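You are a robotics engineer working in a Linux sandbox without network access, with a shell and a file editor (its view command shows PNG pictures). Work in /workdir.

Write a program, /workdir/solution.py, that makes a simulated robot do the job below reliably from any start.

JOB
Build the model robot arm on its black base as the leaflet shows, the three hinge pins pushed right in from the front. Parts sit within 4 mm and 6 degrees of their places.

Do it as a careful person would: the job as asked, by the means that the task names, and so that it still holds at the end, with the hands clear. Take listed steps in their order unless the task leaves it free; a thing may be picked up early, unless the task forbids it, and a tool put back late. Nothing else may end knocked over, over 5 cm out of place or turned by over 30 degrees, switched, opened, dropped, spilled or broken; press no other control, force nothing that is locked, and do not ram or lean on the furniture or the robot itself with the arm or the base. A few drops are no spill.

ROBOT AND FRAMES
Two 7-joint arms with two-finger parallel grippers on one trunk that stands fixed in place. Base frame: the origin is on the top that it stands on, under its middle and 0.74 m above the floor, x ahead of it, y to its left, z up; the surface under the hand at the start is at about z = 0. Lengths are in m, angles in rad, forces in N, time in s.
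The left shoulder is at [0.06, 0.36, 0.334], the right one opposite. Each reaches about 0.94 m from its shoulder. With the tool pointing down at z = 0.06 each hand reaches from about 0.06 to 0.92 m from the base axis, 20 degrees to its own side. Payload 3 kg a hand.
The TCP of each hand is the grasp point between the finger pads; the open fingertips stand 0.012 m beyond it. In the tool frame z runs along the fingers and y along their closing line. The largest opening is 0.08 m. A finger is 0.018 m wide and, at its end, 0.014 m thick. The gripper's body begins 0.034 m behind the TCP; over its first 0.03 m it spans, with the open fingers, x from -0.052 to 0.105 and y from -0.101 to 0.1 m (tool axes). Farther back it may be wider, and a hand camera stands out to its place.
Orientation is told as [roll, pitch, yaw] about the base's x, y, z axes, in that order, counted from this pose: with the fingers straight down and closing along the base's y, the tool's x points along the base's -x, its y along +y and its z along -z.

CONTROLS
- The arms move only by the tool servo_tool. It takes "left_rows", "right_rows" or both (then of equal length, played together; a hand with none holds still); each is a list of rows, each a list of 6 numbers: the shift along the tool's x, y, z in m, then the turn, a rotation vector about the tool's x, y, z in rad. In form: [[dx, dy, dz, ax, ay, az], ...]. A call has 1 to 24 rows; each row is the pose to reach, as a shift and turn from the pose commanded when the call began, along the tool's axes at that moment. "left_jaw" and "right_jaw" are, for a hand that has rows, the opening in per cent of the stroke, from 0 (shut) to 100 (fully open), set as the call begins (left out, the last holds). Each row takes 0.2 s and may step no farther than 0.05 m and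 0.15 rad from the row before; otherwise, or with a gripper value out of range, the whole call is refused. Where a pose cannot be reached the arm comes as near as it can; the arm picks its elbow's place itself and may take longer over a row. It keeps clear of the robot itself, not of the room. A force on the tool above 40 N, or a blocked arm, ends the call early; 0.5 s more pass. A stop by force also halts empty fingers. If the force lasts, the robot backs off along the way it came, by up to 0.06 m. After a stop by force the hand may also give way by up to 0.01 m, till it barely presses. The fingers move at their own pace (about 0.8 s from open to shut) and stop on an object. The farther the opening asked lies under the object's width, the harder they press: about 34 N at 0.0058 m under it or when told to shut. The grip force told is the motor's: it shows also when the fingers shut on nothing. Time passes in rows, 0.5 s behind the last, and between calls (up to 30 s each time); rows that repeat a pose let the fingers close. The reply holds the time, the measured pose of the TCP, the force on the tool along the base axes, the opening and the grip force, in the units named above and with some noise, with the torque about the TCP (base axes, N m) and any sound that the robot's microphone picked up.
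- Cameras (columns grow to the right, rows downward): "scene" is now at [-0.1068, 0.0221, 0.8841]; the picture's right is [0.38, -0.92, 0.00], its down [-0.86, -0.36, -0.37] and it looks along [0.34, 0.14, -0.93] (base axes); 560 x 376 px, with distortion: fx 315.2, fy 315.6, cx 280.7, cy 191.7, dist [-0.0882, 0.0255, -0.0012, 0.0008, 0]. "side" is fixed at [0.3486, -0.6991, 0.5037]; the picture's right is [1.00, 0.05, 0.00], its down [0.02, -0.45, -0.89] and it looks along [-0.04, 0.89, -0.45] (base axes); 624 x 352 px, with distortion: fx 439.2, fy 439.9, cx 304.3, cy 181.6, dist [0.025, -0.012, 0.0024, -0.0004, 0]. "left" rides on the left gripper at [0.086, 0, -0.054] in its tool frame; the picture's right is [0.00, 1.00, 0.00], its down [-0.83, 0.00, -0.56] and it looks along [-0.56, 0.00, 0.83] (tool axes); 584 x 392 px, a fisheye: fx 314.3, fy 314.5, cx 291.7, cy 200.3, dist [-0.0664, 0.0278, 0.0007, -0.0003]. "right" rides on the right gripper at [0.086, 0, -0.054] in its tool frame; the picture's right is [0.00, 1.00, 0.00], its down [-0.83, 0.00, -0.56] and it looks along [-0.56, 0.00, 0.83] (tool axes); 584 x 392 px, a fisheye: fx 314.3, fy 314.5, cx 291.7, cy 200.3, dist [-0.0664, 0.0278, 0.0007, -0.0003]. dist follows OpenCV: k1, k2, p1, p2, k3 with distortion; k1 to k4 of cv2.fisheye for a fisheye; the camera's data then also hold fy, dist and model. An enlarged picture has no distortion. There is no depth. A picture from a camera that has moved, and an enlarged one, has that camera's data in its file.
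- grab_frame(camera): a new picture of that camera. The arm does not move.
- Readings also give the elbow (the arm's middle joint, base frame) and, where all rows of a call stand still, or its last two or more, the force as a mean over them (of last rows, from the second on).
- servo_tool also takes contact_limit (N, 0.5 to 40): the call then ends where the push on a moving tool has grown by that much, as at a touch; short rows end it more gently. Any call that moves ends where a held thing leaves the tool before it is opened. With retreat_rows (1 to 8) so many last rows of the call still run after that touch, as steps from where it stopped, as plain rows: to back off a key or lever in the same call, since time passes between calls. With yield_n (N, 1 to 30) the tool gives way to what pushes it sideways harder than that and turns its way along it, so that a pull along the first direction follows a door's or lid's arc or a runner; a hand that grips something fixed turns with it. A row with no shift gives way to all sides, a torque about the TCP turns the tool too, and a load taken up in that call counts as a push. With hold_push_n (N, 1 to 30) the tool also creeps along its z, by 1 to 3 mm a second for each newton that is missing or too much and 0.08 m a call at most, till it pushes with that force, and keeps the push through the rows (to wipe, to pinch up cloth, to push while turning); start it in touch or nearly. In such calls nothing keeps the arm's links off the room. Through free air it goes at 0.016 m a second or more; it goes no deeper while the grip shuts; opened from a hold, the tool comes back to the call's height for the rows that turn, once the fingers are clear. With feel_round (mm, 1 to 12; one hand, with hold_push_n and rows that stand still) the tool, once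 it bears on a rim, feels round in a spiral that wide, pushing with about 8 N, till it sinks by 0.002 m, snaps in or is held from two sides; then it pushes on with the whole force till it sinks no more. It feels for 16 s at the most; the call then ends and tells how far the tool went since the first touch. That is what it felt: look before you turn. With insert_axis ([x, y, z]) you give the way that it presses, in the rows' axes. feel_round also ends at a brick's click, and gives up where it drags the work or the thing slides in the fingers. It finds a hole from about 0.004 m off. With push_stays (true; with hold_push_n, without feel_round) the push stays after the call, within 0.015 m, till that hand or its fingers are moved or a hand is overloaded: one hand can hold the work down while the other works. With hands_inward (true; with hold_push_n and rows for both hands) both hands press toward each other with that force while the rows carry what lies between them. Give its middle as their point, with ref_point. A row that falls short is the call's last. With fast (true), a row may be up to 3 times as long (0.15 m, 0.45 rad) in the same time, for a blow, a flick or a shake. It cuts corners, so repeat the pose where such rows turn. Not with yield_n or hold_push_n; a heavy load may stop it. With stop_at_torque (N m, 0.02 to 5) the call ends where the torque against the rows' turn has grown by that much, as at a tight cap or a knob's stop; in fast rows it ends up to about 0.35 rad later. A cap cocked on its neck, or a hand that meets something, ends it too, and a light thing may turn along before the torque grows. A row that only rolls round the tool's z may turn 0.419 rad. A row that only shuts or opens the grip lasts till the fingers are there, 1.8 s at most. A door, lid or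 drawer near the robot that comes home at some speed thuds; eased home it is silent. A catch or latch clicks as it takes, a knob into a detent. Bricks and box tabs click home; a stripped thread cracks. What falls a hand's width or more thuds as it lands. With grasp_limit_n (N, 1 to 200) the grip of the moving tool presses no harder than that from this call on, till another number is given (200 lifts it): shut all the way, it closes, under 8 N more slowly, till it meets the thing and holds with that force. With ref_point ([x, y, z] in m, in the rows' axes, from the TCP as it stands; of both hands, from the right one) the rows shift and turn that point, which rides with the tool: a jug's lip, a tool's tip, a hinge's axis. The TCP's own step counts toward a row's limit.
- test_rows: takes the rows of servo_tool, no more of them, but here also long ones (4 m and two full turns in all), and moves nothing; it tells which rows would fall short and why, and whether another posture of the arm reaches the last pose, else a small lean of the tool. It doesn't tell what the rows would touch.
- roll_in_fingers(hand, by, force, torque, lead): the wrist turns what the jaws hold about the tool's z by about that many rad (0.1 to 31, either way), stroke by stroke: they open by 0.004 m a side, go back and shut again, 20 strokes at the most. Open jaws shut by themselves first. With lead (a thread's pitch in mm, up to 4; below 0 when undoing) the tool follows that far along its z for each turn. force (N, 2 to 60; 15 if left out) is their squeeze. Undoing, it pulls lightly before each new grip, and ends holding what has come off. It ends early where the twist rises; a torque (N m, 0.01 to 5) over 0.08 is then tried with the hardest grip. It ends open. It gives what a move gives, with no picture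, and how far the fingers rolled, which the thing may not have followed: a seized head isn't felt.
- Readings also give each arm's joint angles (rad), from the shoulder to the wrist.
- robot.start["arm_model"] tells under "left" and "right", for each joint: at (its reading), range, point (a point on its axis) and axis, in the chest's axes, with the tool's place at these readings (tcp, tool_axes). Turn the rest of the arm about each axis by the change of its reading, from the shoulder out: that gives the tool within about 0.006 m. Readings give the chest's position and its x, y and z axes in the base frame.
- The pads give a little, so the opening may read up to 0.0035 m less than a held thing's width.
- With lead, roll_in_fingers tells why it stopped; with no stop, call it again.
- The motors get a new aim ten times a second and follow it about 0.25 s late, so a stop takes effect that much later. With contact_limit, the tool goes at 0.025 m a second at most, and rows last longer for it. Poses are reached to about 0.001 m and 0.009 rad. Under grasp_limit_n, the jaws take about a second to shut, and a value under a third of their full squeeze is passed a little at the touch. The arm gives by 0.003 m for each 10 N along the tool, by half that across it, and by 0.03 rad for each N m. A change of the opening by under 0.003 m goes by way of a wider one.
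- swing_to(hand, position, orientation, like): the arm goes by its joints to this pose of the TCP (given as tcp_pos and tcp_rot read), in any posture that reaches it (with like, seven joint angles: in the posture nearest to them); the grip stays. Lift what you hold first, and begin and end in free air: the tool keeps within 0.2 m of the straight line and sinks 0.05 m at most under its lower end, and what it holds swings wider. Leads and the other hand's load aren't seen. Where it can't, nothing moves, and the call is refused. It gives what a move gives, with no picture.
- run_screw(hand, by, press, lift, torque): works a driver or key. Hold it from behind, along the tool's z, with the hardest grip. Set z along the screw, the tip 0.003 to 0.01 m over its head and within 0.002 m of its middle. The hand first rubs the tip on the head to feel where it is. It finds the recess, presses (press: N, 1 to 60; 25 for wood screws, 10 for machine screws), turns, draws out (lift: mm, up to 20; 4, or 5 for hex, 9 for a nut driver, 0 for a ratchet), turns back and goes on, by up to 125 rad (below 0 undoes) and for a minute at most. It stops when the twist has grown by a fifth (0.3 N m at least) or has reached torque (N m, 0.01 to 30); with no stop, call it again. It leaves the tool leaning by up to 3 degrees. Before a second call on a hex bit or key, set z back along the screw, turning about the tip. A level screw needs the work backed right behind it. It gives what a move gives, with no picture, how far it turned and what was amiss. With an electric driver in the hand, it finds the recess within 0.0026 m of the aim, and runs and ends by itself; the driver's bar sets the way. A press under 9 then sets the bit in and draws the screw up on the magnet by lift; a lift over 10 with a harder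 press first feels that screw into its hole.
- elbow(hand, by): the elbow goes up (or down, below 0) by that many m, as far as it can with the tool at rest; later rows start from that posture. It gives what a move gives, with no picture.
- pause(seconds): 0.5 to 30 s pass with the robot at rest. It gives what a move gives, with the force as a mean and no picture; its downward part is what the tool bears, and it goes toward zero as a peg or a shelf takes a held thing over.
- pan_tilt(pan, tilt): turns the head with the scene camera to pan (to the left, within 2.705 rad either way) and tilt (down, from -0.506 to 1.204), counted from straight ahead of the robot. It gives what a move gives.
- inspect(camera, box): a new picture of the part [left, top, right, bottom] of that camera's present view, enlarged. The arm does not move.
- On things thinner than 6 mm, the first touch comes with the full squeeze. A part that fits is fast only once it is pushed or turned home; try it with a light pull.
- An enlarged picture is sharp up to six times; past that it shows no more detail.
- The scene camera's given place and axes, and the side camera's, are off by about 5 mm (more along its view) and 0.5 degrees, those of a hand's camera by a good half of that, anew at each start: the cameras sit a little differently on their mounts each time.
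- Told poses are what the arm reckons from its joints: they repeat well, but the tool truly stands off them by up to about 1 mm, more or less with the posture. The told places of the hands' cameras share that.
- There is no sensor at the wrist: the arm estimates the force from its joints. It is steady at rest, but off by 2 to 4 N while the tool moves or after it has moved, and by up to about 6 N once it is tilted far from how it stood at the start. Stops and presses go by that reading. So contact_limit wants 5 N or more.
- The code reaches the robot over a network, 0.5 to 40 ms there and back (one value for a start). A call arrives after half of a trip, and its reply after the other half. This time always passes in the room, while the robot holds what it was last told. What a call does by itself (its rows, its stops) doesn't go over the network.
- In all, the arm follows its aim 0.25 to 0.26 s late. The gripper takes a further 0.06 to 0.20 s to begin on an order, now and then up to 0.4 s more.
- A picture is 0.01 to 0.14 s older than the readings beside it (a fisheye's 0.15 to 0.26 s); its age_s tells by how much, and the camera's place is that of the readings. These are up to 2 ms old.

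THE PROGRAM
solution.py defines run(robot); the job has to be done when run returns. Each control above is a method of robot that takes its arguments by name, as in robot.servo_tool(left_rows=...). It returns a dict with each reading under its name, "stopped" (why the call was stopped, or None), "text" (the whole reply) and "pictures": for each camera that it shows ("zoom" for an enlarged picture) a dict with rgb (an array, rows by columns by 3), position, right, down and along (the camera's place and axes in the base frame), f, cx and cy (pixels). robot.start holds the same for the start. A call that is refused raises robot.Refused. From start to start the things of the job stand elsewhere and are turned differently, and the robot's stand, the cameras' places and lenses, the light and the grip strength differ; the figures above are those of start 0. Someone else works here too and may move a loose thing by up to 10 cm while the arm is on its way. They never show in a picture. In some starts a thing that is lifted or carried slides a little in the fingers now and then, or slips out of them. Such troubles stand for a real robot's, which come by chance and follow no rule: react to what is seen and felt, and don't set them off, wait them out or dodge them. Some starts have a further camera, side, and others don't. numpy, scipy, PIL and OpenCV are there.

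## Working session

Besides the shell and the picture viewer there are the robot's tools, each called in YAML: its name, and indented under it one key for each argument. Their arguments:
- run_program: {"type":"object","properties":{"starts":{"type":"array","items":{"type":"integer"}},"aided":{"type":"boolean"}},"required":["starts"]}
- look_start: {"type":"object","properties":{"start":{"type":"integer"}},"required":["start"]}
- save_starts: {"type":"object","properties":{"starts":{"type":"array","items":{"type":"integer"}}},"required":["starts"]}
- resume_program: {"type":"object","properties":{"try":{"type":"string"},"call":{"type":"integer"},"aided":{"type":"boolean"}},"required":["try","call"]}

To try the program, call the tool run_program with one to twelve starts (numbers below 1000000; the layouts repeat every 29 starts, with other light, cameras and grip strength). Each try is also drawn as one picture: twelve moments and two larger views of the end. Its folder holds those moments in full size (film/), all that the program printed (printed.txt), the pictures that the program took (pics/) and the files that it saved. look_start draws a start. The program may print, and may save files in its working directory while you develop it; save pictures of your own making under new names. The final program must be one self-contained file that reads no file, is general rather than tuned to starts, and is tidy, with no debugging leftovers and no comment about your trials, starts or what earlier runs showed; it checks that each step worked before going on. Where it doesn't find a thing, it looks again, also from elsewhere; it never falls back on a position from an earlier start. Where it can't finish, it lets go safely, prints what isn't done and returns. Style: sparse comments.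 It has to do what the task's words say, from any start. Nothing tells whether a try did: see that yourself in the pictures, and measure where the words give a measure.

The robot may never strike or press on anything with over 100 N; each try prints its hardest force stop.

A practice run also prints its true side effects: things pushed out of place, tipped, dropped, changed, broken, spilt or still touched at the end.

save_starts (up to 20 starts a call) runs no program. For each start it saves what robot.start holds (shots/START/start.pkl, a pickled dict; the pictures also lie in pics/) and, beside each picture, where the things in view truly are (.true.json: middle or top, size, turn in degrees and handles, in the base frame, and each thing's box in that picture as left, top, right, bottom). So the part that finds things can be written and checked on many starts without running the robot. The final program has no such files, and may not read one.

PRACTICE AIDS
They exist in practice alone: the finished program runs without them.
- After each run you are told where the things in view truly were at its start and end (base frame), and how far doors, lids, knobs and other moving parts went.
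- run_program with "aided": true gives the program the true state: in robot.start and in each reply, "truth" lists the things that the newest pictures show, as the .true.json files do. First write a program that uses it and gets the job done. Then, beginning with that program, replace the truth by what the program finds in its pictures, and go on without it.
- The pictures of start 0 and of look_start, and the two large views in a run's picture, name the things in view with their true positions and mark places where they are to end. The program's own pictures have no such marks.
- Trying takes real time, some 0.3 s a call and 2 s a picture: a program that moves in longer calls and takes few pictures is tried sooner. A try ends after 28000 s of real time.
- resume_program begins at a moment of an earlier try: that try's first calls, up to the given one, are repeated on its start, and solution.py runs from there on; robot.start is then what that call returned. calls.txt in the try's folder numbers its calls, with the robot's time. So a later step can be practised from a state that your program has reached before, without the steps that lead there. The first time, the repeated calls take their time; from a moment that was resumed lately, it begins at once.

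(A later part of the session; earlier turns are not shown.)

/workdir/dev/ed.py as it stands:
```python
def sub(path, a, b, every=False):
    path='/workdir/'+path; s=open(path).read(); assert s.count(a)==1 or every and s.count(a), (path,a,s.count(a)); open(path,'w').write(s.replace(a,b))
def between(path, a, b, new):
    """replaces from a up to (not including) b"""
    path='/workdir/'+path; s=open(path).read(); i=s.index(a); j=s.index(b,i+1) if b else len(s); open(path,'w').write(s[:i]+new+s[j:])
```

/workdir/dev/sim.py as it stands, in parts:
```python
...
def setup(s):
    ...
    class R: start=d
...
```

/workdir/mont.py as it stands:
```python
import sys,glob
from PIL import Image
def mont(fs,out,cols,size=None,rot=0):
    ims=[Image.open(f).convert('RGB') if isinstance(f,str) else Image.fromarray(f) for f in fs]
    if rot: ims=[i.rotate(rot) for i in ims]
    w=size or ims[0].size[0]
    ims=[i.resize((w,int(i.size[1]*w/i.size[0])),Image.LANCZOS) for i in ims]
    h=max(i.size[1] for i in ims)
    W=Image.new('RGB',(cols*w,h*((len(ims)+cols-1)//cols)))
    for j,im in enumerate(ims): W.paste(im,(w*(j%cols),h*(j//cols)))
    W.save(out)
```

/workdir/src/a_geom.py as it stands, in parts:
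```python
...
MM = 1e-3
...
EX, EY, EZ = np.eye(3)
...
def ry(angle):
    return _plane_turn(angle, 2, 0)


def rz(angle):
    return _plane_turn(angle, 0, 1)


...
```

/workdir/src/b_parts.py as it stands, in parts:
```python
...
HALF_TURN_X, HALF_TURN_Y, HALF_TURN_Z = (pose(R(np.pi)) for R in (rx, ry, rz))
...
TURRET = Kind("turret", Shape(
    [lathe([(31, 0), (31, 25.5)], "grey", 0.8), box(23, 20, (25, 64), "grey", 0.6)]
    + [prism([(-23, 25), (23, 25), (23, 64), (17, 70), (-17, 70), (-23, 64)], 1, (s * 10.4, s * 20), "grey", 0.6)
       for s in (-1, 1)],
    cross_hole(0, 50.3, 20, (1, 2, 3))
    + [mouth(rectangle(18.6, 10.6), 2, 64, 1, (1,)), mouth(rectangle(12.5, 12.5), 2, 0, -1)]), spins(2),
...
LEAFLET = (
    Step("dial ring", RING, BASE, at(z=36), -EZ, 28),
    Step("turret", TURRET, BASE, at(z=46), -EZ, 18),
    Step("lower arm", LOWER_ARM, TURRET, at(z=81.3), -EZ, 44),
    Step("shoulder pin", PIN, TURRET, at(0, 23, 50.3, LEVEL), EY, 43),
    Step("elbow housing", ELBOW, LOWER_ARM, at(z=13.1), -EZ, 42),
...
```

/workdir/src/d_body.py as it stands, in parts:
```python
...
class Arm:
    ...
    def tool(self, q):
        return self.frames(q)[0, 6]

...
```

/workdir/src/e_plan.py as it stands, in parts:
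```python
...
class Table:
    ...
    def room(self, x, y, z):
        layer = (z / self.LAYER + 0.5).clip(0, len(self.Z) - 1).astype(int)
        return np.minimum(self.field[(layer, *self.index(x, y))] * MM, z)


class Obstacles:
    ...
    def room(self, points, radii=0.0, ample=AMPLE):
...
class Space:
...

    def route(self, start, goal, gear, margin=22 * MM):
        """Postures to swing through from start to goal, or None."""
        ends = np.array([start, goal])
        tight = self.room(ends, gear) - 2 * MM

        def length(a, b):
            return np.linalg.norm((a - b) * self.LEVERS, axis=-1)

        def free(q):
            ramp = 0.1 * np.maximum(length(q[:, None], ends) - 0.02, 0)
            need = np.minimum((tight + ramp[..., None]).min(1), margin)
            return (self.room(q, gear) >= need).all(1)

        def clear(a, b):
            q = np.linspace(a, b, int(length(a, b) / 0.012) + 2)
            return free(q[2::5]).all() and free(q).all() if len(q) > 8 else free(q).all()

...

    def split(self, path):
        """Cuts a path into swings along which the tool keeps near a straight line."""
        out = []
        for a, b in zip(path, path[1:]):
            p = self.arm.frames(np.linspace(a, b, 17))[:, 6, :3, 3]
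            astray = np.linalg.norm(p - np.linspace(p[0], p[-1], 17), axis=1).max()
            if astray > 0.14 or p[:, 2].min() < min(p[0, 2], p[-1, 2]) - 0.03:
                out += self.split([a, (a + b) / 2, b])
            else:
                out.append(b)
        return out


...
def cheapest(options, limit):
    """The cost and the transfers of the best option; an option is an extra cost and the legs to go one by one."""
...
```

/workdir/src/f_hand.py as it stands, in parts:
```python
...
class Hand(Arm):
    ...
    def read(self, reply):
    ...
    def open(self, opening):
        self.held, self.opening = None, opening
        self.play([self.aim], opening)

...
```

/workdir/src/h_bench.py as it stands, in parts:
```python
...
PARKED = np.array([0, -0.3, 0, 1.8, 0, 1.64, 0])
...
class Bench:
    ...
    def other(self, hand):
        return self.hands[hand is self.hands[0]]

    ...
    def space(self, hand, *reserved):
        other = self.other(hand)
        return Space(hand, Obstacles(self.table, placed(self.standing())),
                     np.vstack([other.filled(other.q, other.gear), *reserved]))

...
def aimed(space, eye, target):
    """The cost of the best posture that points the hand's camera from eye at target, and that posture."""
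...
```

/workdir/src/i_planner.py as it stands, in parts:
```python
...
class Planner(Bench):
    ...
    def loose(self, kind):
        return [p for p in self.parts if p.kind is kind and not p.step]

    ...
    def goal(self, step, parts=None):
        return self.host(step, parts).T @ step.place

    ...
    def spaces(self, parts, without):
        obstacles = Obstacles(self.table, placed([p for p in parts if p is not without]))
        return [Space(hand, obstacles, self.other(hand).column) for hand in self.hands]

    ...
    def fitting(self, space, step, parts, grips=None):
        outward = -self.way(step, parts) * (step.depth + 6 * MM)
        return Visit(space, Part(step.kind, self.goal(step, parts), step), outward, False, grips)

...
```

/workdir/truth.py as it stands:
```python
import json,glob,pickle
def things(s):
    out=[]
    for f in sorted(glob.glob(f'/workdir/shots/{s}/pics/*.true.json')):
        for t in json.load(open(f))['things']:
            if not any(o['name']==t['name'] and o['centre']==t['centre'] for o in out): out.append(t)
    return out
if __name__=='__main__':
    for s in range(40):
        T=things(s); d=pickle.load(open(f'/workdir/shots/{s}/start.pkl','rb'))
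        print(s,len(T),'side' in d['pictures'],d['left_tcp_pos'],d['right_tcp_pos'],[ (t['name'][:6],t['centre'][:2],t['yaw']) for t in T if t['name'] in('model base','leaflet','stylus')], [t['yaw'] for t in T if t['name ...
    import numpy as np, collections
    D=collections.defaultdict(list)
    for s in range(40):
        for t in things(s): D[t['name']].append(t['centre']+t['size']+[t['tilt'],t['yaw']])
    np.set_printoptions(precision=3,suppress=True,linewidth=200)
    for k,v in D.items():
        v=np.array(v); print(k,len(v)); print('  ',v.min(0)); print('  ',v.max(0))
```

View /tmp/look.png

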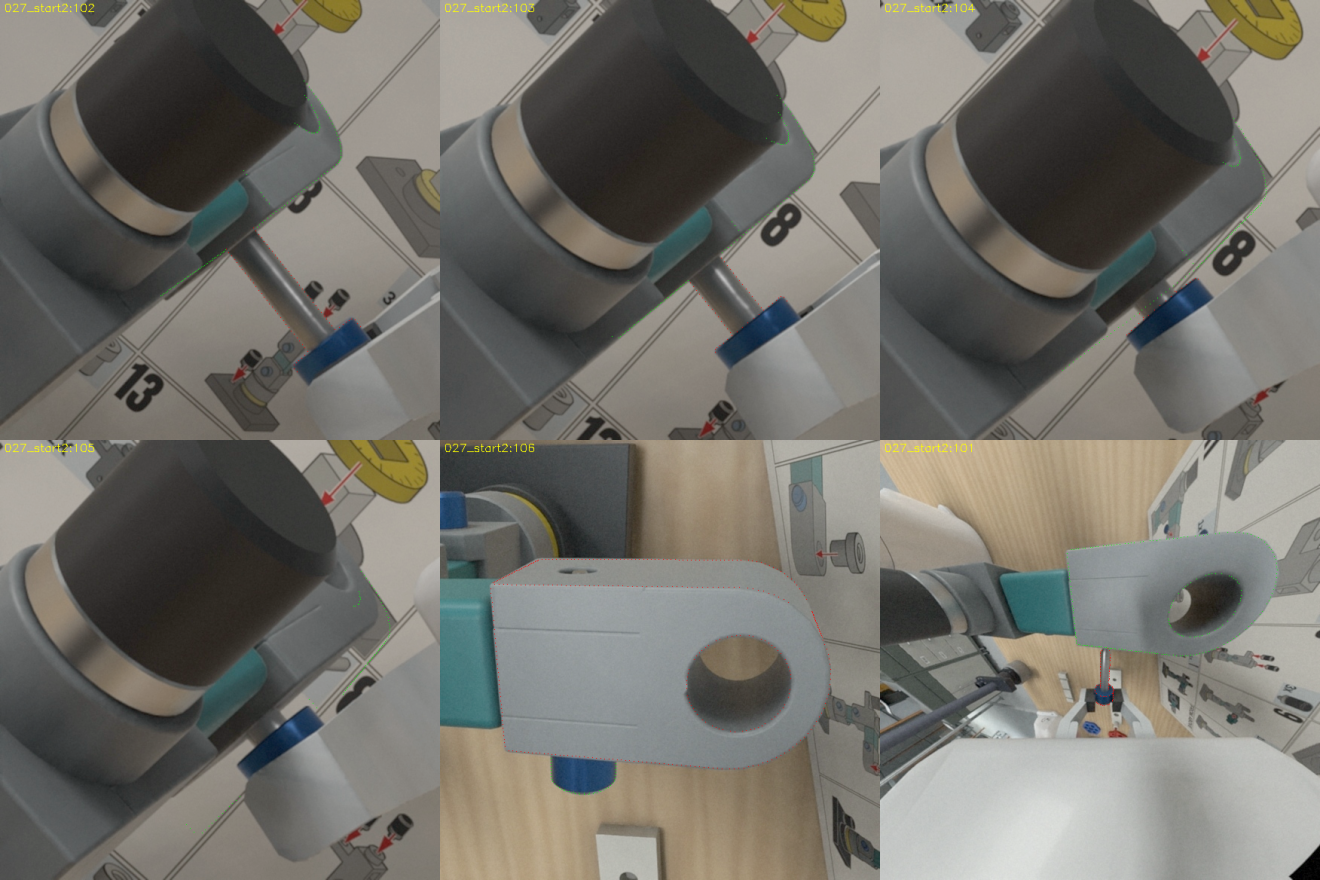

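```bash
cd /workdir && export OMP_NUM_THREADS=1 OPENBLAS_NUM_THREADS=1 && cat dev/sim.py dev/base.py | cut -c1-220; grep -h "no route" runs/027_start4/log.txt | tail -1;  grep -h "no route" runs/027_start8/log.txt runs/027_start2/log.txt
```

```text
"""offline rehearsal of the planner on true layouts"""
exec(open('/workdir/dev/sv.py').read())
import os
def setup(s):
    d=pickle.load(open(f'/workdir/shots/{s}/start.pkl','rb')); ts=things(s)
    class R: start=d
    j=Planner(R)
    for h in j.hands: h.q=PARKED.copy()
    if os.path.exists(f'/workdir/dev/map{s}.pkl'):
        h,ps=pickle.load(open(f'/workdir/dev/map{s}.pkl','rb')); j.parts=[Part(NAMES[n],T) for n,T in ps]
    else:
        j.parts=true_parts(ts); h=np.zeros(Table.CELLS.shape[:2]); x,y=Table.CELLS[...,0],Table.CELLS[...,1]
        pins=[p for p in j.parts if p.kind is PIN]; mid=sorted(pins,key=lambda p:p.middle[1])[1]
        j.parts.append(Part(PIN_REST,mid.T@inv(at(0,25.6,14,LEVEL))))
        for t in ts:
            T=pose(rz(t['yaw']*DEG),t['centre'][:2]+[0])
            if t['name']=='leaflet': paint(h,T,(-.21,.21),(-.1,.1),lambda p:np.clip((p[...,1]+.105)*1.9,.06,.27)); paint(h,T,(-.22,.22),(.1,.4),.27)
            if t['name']=='stylus': j.parts.append(Part(RACK,T@at(-122))); paint(h,T,(.2,.7),(.05,.3),.27); paint(h,T,(.13,.7),(-.13,.05),.04)
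        edge=max(p.middle[1] for p in j.parts)+.15; h[y>edge]=.14; h[(y>edge+.06)&(x>.34)]=.48
        h[x>.785]=1.5; h[(x<-.08)&(h==0)]=.016
        for c,r in (((0,.36),.1),((0,-.36),.1),((-.03,0),.07)): h[(np.hypot(x-c[0],y-c[1])<r)&(h==0)]=.016
    j.table=Table(h); return j
ln=lambda T:np.arccos(np.clip(-T[2,2],-1,1))/DEG
def run(s):
    j=setup(s); B=j.host(LEAFLET[0]); t0=time.time()
    line=f'{s:2d} {B.T[0,3]:.2f},{B.T[1,3]:.2f},{heading(B.T)/DEG:4.0f} '
    for st in LEAFLET:
        c,tr=j.direct(st,j.loose(st.kind),9); txt=f'{c:.1f}' if tr else 'X'
        if c>3:
            c2,tr2=j.detour(st,j.loose(st.kind),min(c,16))
            if tr2: txt+=f'>{c2:.1f}'; tr=tr2
        if not tr:
            part=j.loose(st.kind)[0]; sp=j.spaces(j.parts,part)
            cp=cheapest([(0,[(j.fitting(x,st,j.parts),)]) for x in sp],9)[0]
            ct=cheapest([(0,[(Visit(x,p,UP,True),)]) for p in j.loose(st.kind) for x in j.spaces(j.parts,p)],9)[0]
            txt+=f'!!{st.title}(take {ct:.1f} put {cp:.1f})'
        else: part=tr[0].part
        part.T=j.goal(st); part.step=st; line+=' '+txt
    print(line,f'{time.time()-t0:.0f}s',flush=True)
if __name__=='__main__' and 'sim.py' in sys.argv[0]:
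    for s in map(int,sys.argv[1:]): run(s)
import sys,glob,pickle,json,time; sys.path.insert(0,'/workdir')
for _f in sorted(glob.glob('/workdir/src/*.py')): exec(compile(open(_f).read(),_f,'exec'))
from truth import things
from mont import mont
np.set_printoptions(precision=3,suppress=True,linewidth=200)
NAMES={k.name:k for k in KIT}; NAMES['model base']=BASE
def from_truth(t):
    k=NAMES[t['name']]; R=rz(t['yaw']*DEG)@rx(t['tilt']*DEG)
    return Part(k,pose(R,t['centre'])@pose(None,-k.shape.middle))
def true_parts(ts): return [from_truth(t) for t in ts if t['name'] in NAMES]
def paint(h,T,x,y,z):
    p=apply(inv(T),Table.CELLS); m=(p[...,0]>x[0])&(p[...,0]<x[1])&(p[...,1]>y[0])&(p[...,1]<y[1]); h[m]=np.maximum(h,z(p) if callable(z) else z)[m]
def true_table(ts):
    h=np.zeros(Table.CELLS.shape[:2])
    for t in ts:
        T=pose(rz(t['yaw']*DEG),t['centre'][:2]+[0])
        if t['name']=='leaflet': paint(h,T,(-.21,.21),(-.1,.1),lambda p:np.minimum((p[...,1]+.1)*1.7+.01,.27))
        if t['name']=='stylus': paint(h,T,(-.255,.015),(-.02,.02),.02)
    h[Table.CELLS[...,0]>0.82]=1
    return Table(h)
112/23.4 no route left [0.248, -0.243, 2.149, 2.815, -0.49, 1.703, 0.967] [0.0, -0.3, 0.0, 1.8, 0.0, 1.64, 0.0] [0.262, 0.963, -1.222, 2.653, 1.255, 0.503, 0.578]
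 23/4.4 no route left [0.855, 0.0, -0.654, 2.101, 0.0, 1.641, 0.003] [0.2, 0.0, 0.0, 2.1, 0.0, 1.64, 0.0] [0.307, 0.122, 0.473, 2.745, 0.319, 1.189, -1.044]
 23/4.5 no route left [0.737, -0.002, -0.738, 2.101, 0.002, 1.641, -0.002] [-0.0, 0.0, 0.0, 2.1, 0.0, 1.64, 0.0] [0.307, 0.122, 0.473, 2.745, 0.319, 1.189, -1.044]
 55/11.4 no route right [1.915, 0.665, -0.642, 1.977, -0.398, 0.641, 1.866] [1.4, -0.6, 0.0, 1.5, 0.0, 1.64, 0.0] [0.67, 0.585, 0.052, 1.864, -0.225, 1.695, 0.468]
```

```bash
cd /workdir && export OMP_NUM_THREADS=1 OPENBLAS_NUM_THREADS=1 && for s in 0 1 2 4 8; do cp runs/027_start$s/map.pkl dev/map$s.pkl; done; cat > /tmp/t.py <<'E'
exec(open('/workdir/dev/sim.py').read())
j=setup(4); L,R=j.hands
for st in LEAFLET[:9]:
    p=j.loose(st.kind)[0]; p.T=j.goal(st)
    if st.kind is TURRET: p.T=p.T@HALF_TURN_Z
    p.step=st
L.q=np.array([0.248, -0.243, 2.149, 2.815, -0.49, 1.703, 0.967]); R.q=np.array([0.262, 0.963, -1.222, 2.653, 1.255, 0.503, 0.578])
L.width=R.width=.08
sp=j.space(L); print(L.tool(L.q)); r=sp.room(np.array([L.q,PARKED]),L.gear); print((r*1e3).round().astype(int))
r=sp.room(np.linspace(L.q,PARKED,30),L.gear); print((r.min(1)*1e3).round(),r.argmin(1))
for m in (22,14,7,3):
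    t=time.time(); print(m,sp.route(L.q,PARKED,L.gear,m*MM),time.time()-t)
E
python /tmp/t.py
```

```text
[[-0.249  0.028  0.968  0.071]
 [ 0.911 -0.331  0.244  0.194]
 [ 0.328  0.943  0.057  0.203]
 [ 0.     0.     0.     1.   ]]
[[40 40 40 40 40 40 40 40 40 40 40 40 40 40 40 40 40 40 40 40 40 40 40 40 40 40 40 40 40 40 40 40 40 40 40 40 40 40 40 40 33 40 40 40 40 40 27 40 40 40 30 40 40 40 40 40 40 40]
 [40 40 40 40 40 40 40 40 40 40 40 40 40 40 40 40 40 40 40 40 40 40 40 40 40 40 40 40 40 40 40 40 40 40 40 40 40 40 40 40 40 40 40 40 40 40 40 40 40 40 40 40 40 40 40 40 40 40]]
[ 27.  31.  20.  -8. -36. -66. -83. -61. -63. -62. -42. -10.  14.  36.  40.  40.  40.  40.  40.  40.  40.  40.  40.  40.  40.  40.  40.  40.  40.  40.] [46 46 32 31 31 31 31 27 26 26 26 26 24 23  0  0  0  0  0  0  0  0  0  0  0  0  0  0  0  0]
22 None 1.0645060539245605
14 None 1.0429151058197021
7 None 1.0415775775909424
3 None 0.9705944061279297
```

```bash
cd /workdir && export OMP_NUM_THREADS=1 OPENBLAS_NUM_THREADS=1 && cat > dev/routes.py <<'E'
"""success of route() between random low postures round the tower and the parked one"""
exec(open('/workdir/dev/sim.py').read())
rng=np.random.default_rng(1); res=[]
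for s in (4,0,8):
    j=setup(s)
    for st in LEAFLET[:11]:
        p=j.loose(st.kind)[0]; p.T=j.goal(st); p.step=st
    for h in j.hands: h.width=.08
    for st in (LEAFLET[3],LEAFLET[6],LEAFLET[11]):
        parts=[p for p in j.parts if p.step is not st]
        c,tr=cheapest([(0,[(j.fitting(x,st,parts),)]) for x in j.spaces(parts,None)],9)
        if not tr: continue
        H=tr[0].hand; O=j.other(H); H.q=tr[0].put.trail[0]; O.q=PARKED+[1.0*(1 if O.name=='left' else -1)*O.side,0,0,0,0,0,0]
        sp=j.space(O); m=j.goal(st)[:3,3]; n=0
        for _ in range(200):
            w=rz(rng.uniform(0,6.3))@ry(-rng.uniform(0.1,.8))@EX; c,q=aimed(sp,m+.22*w,m)
            if q is None: continue
            t=time.time(); path=None
            for mg in (22,14,7,3):
                path=sp.route(q,O.q,O.gear,mg*MM)
                if path: break
            res.append((bool(path),mg,time.time()-t,len(path or []),sum(abs(np.diff([q]+path,axis=0)).max(1)) if path else 0)); n+=1
            if n==10: break
r=np.array(res,float); print(len(r),'ok',r[:,0].mean(),'full margin',((r[:,1]==22)&(r[:,0]>0)).mean(),'time',r[:,2].mean(),r[:,2].max(),'swings',r[r[:,0]>0,3].mean(),'len',r[r[:,0]>0,4].mean())
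E
python dev/routes.py; python - <<'E'
exec(open('/workdir/dev/ed.py').read())
between('src/e_plan.py','        def clear(a, b):','    def split(self, path):','''        def farthest(a, b):
            q = np.linspace(a, b, int(length(a, b) / 0.012) + 2)
            ok = free(q[::4])
            ok = free(q) if ok.all() else free(q[:4 * ok.argmin() + 1])
            return b if ok.all() else q[max(ok.argmin() - 3, 0)]

        def grow(tree, q):
            chain = tree[length(np.array([c[-1] for c in tree]), q).argmin()]
            end = farthest(chain[-1], q)
            if end is q or length(end, chain[-1]) > 0.02:
                tree.append(chain := chain + [end])
            return chain

        def vias():
            yield from [goal, *known]
            rng = np.random.default_rng(int(margin / MM))
            for sigma in np.repeat([0.15, 0.25, 0.4, 0.6, 0.9, 1.2], 2):
                q = start + rng.uniform(-0.1, 1.1, (60, 1)) * (goal - start) + rng.normal(0, sigma, (60, 7))
                q = np.clip(q, self.arm.low + 0.1, self.arm.high - 0.1)
                q = q[free(q)]
                yield from q[np.argsort(length(q, start) + length(q, goal))[:12]]

        trees = [[start]], [[goal]]
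        for via, side in ((via, side) for via in vias() for side in (0, 1)):
            one = grow(trees[side], via)
            two = grow(trees[1 - side], one[-1])
            if one[-1] is two[-1]:
                rest, path = (one + two[-2::-1])[::1 - 2 * side], [start]
                while len(rest) > 1:
                    rest = rest[next(k for k in range(len(rest))[::-1] if k == 1 or farthest(rest[0], rest[k]) is rest[k]):]
                    path.append(rest[0])
                return self.split(path)
        return None

''')
sub('src/e_plan.py','''    def route(self, start, goal, gear, margin=22 * MM):
        """Postures to swing through from start to goal, or None."""''','''    def route(self, start, goal, gear, margin, known=()):
        """Postures to swing through from start to goal, or None; the known postures are tried first."""''')
E
python dev/routes.py; python /tmp/t.py | tail -4 | cut -c1-100
```

```text
80 ok 0.8 full margin 0.6625 time 0.9844419091939927 4.3444952964782715 swings 3.140625 len 2.4507895962098187
80 ok 0.85 full margin 0.7125 time 1.4973123371601105 7.880444526672363 swings 3.323529411764706 len 2.7470667435608886
22 [array([ 0.776,  0.288,  1.655,  2.506, -0.344,  1.716,  1.061]), array([ 0.9  , -0.572,  1.652, 
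14 [array([ 0.699, -0.266,  1.942,  2.257, -0.324,  1.38 ,  0.509]), array([ 1.15 , -0.29 ,  1.735, 
7 None 1.1009273529052734
3 None 1.1053414344787598
```

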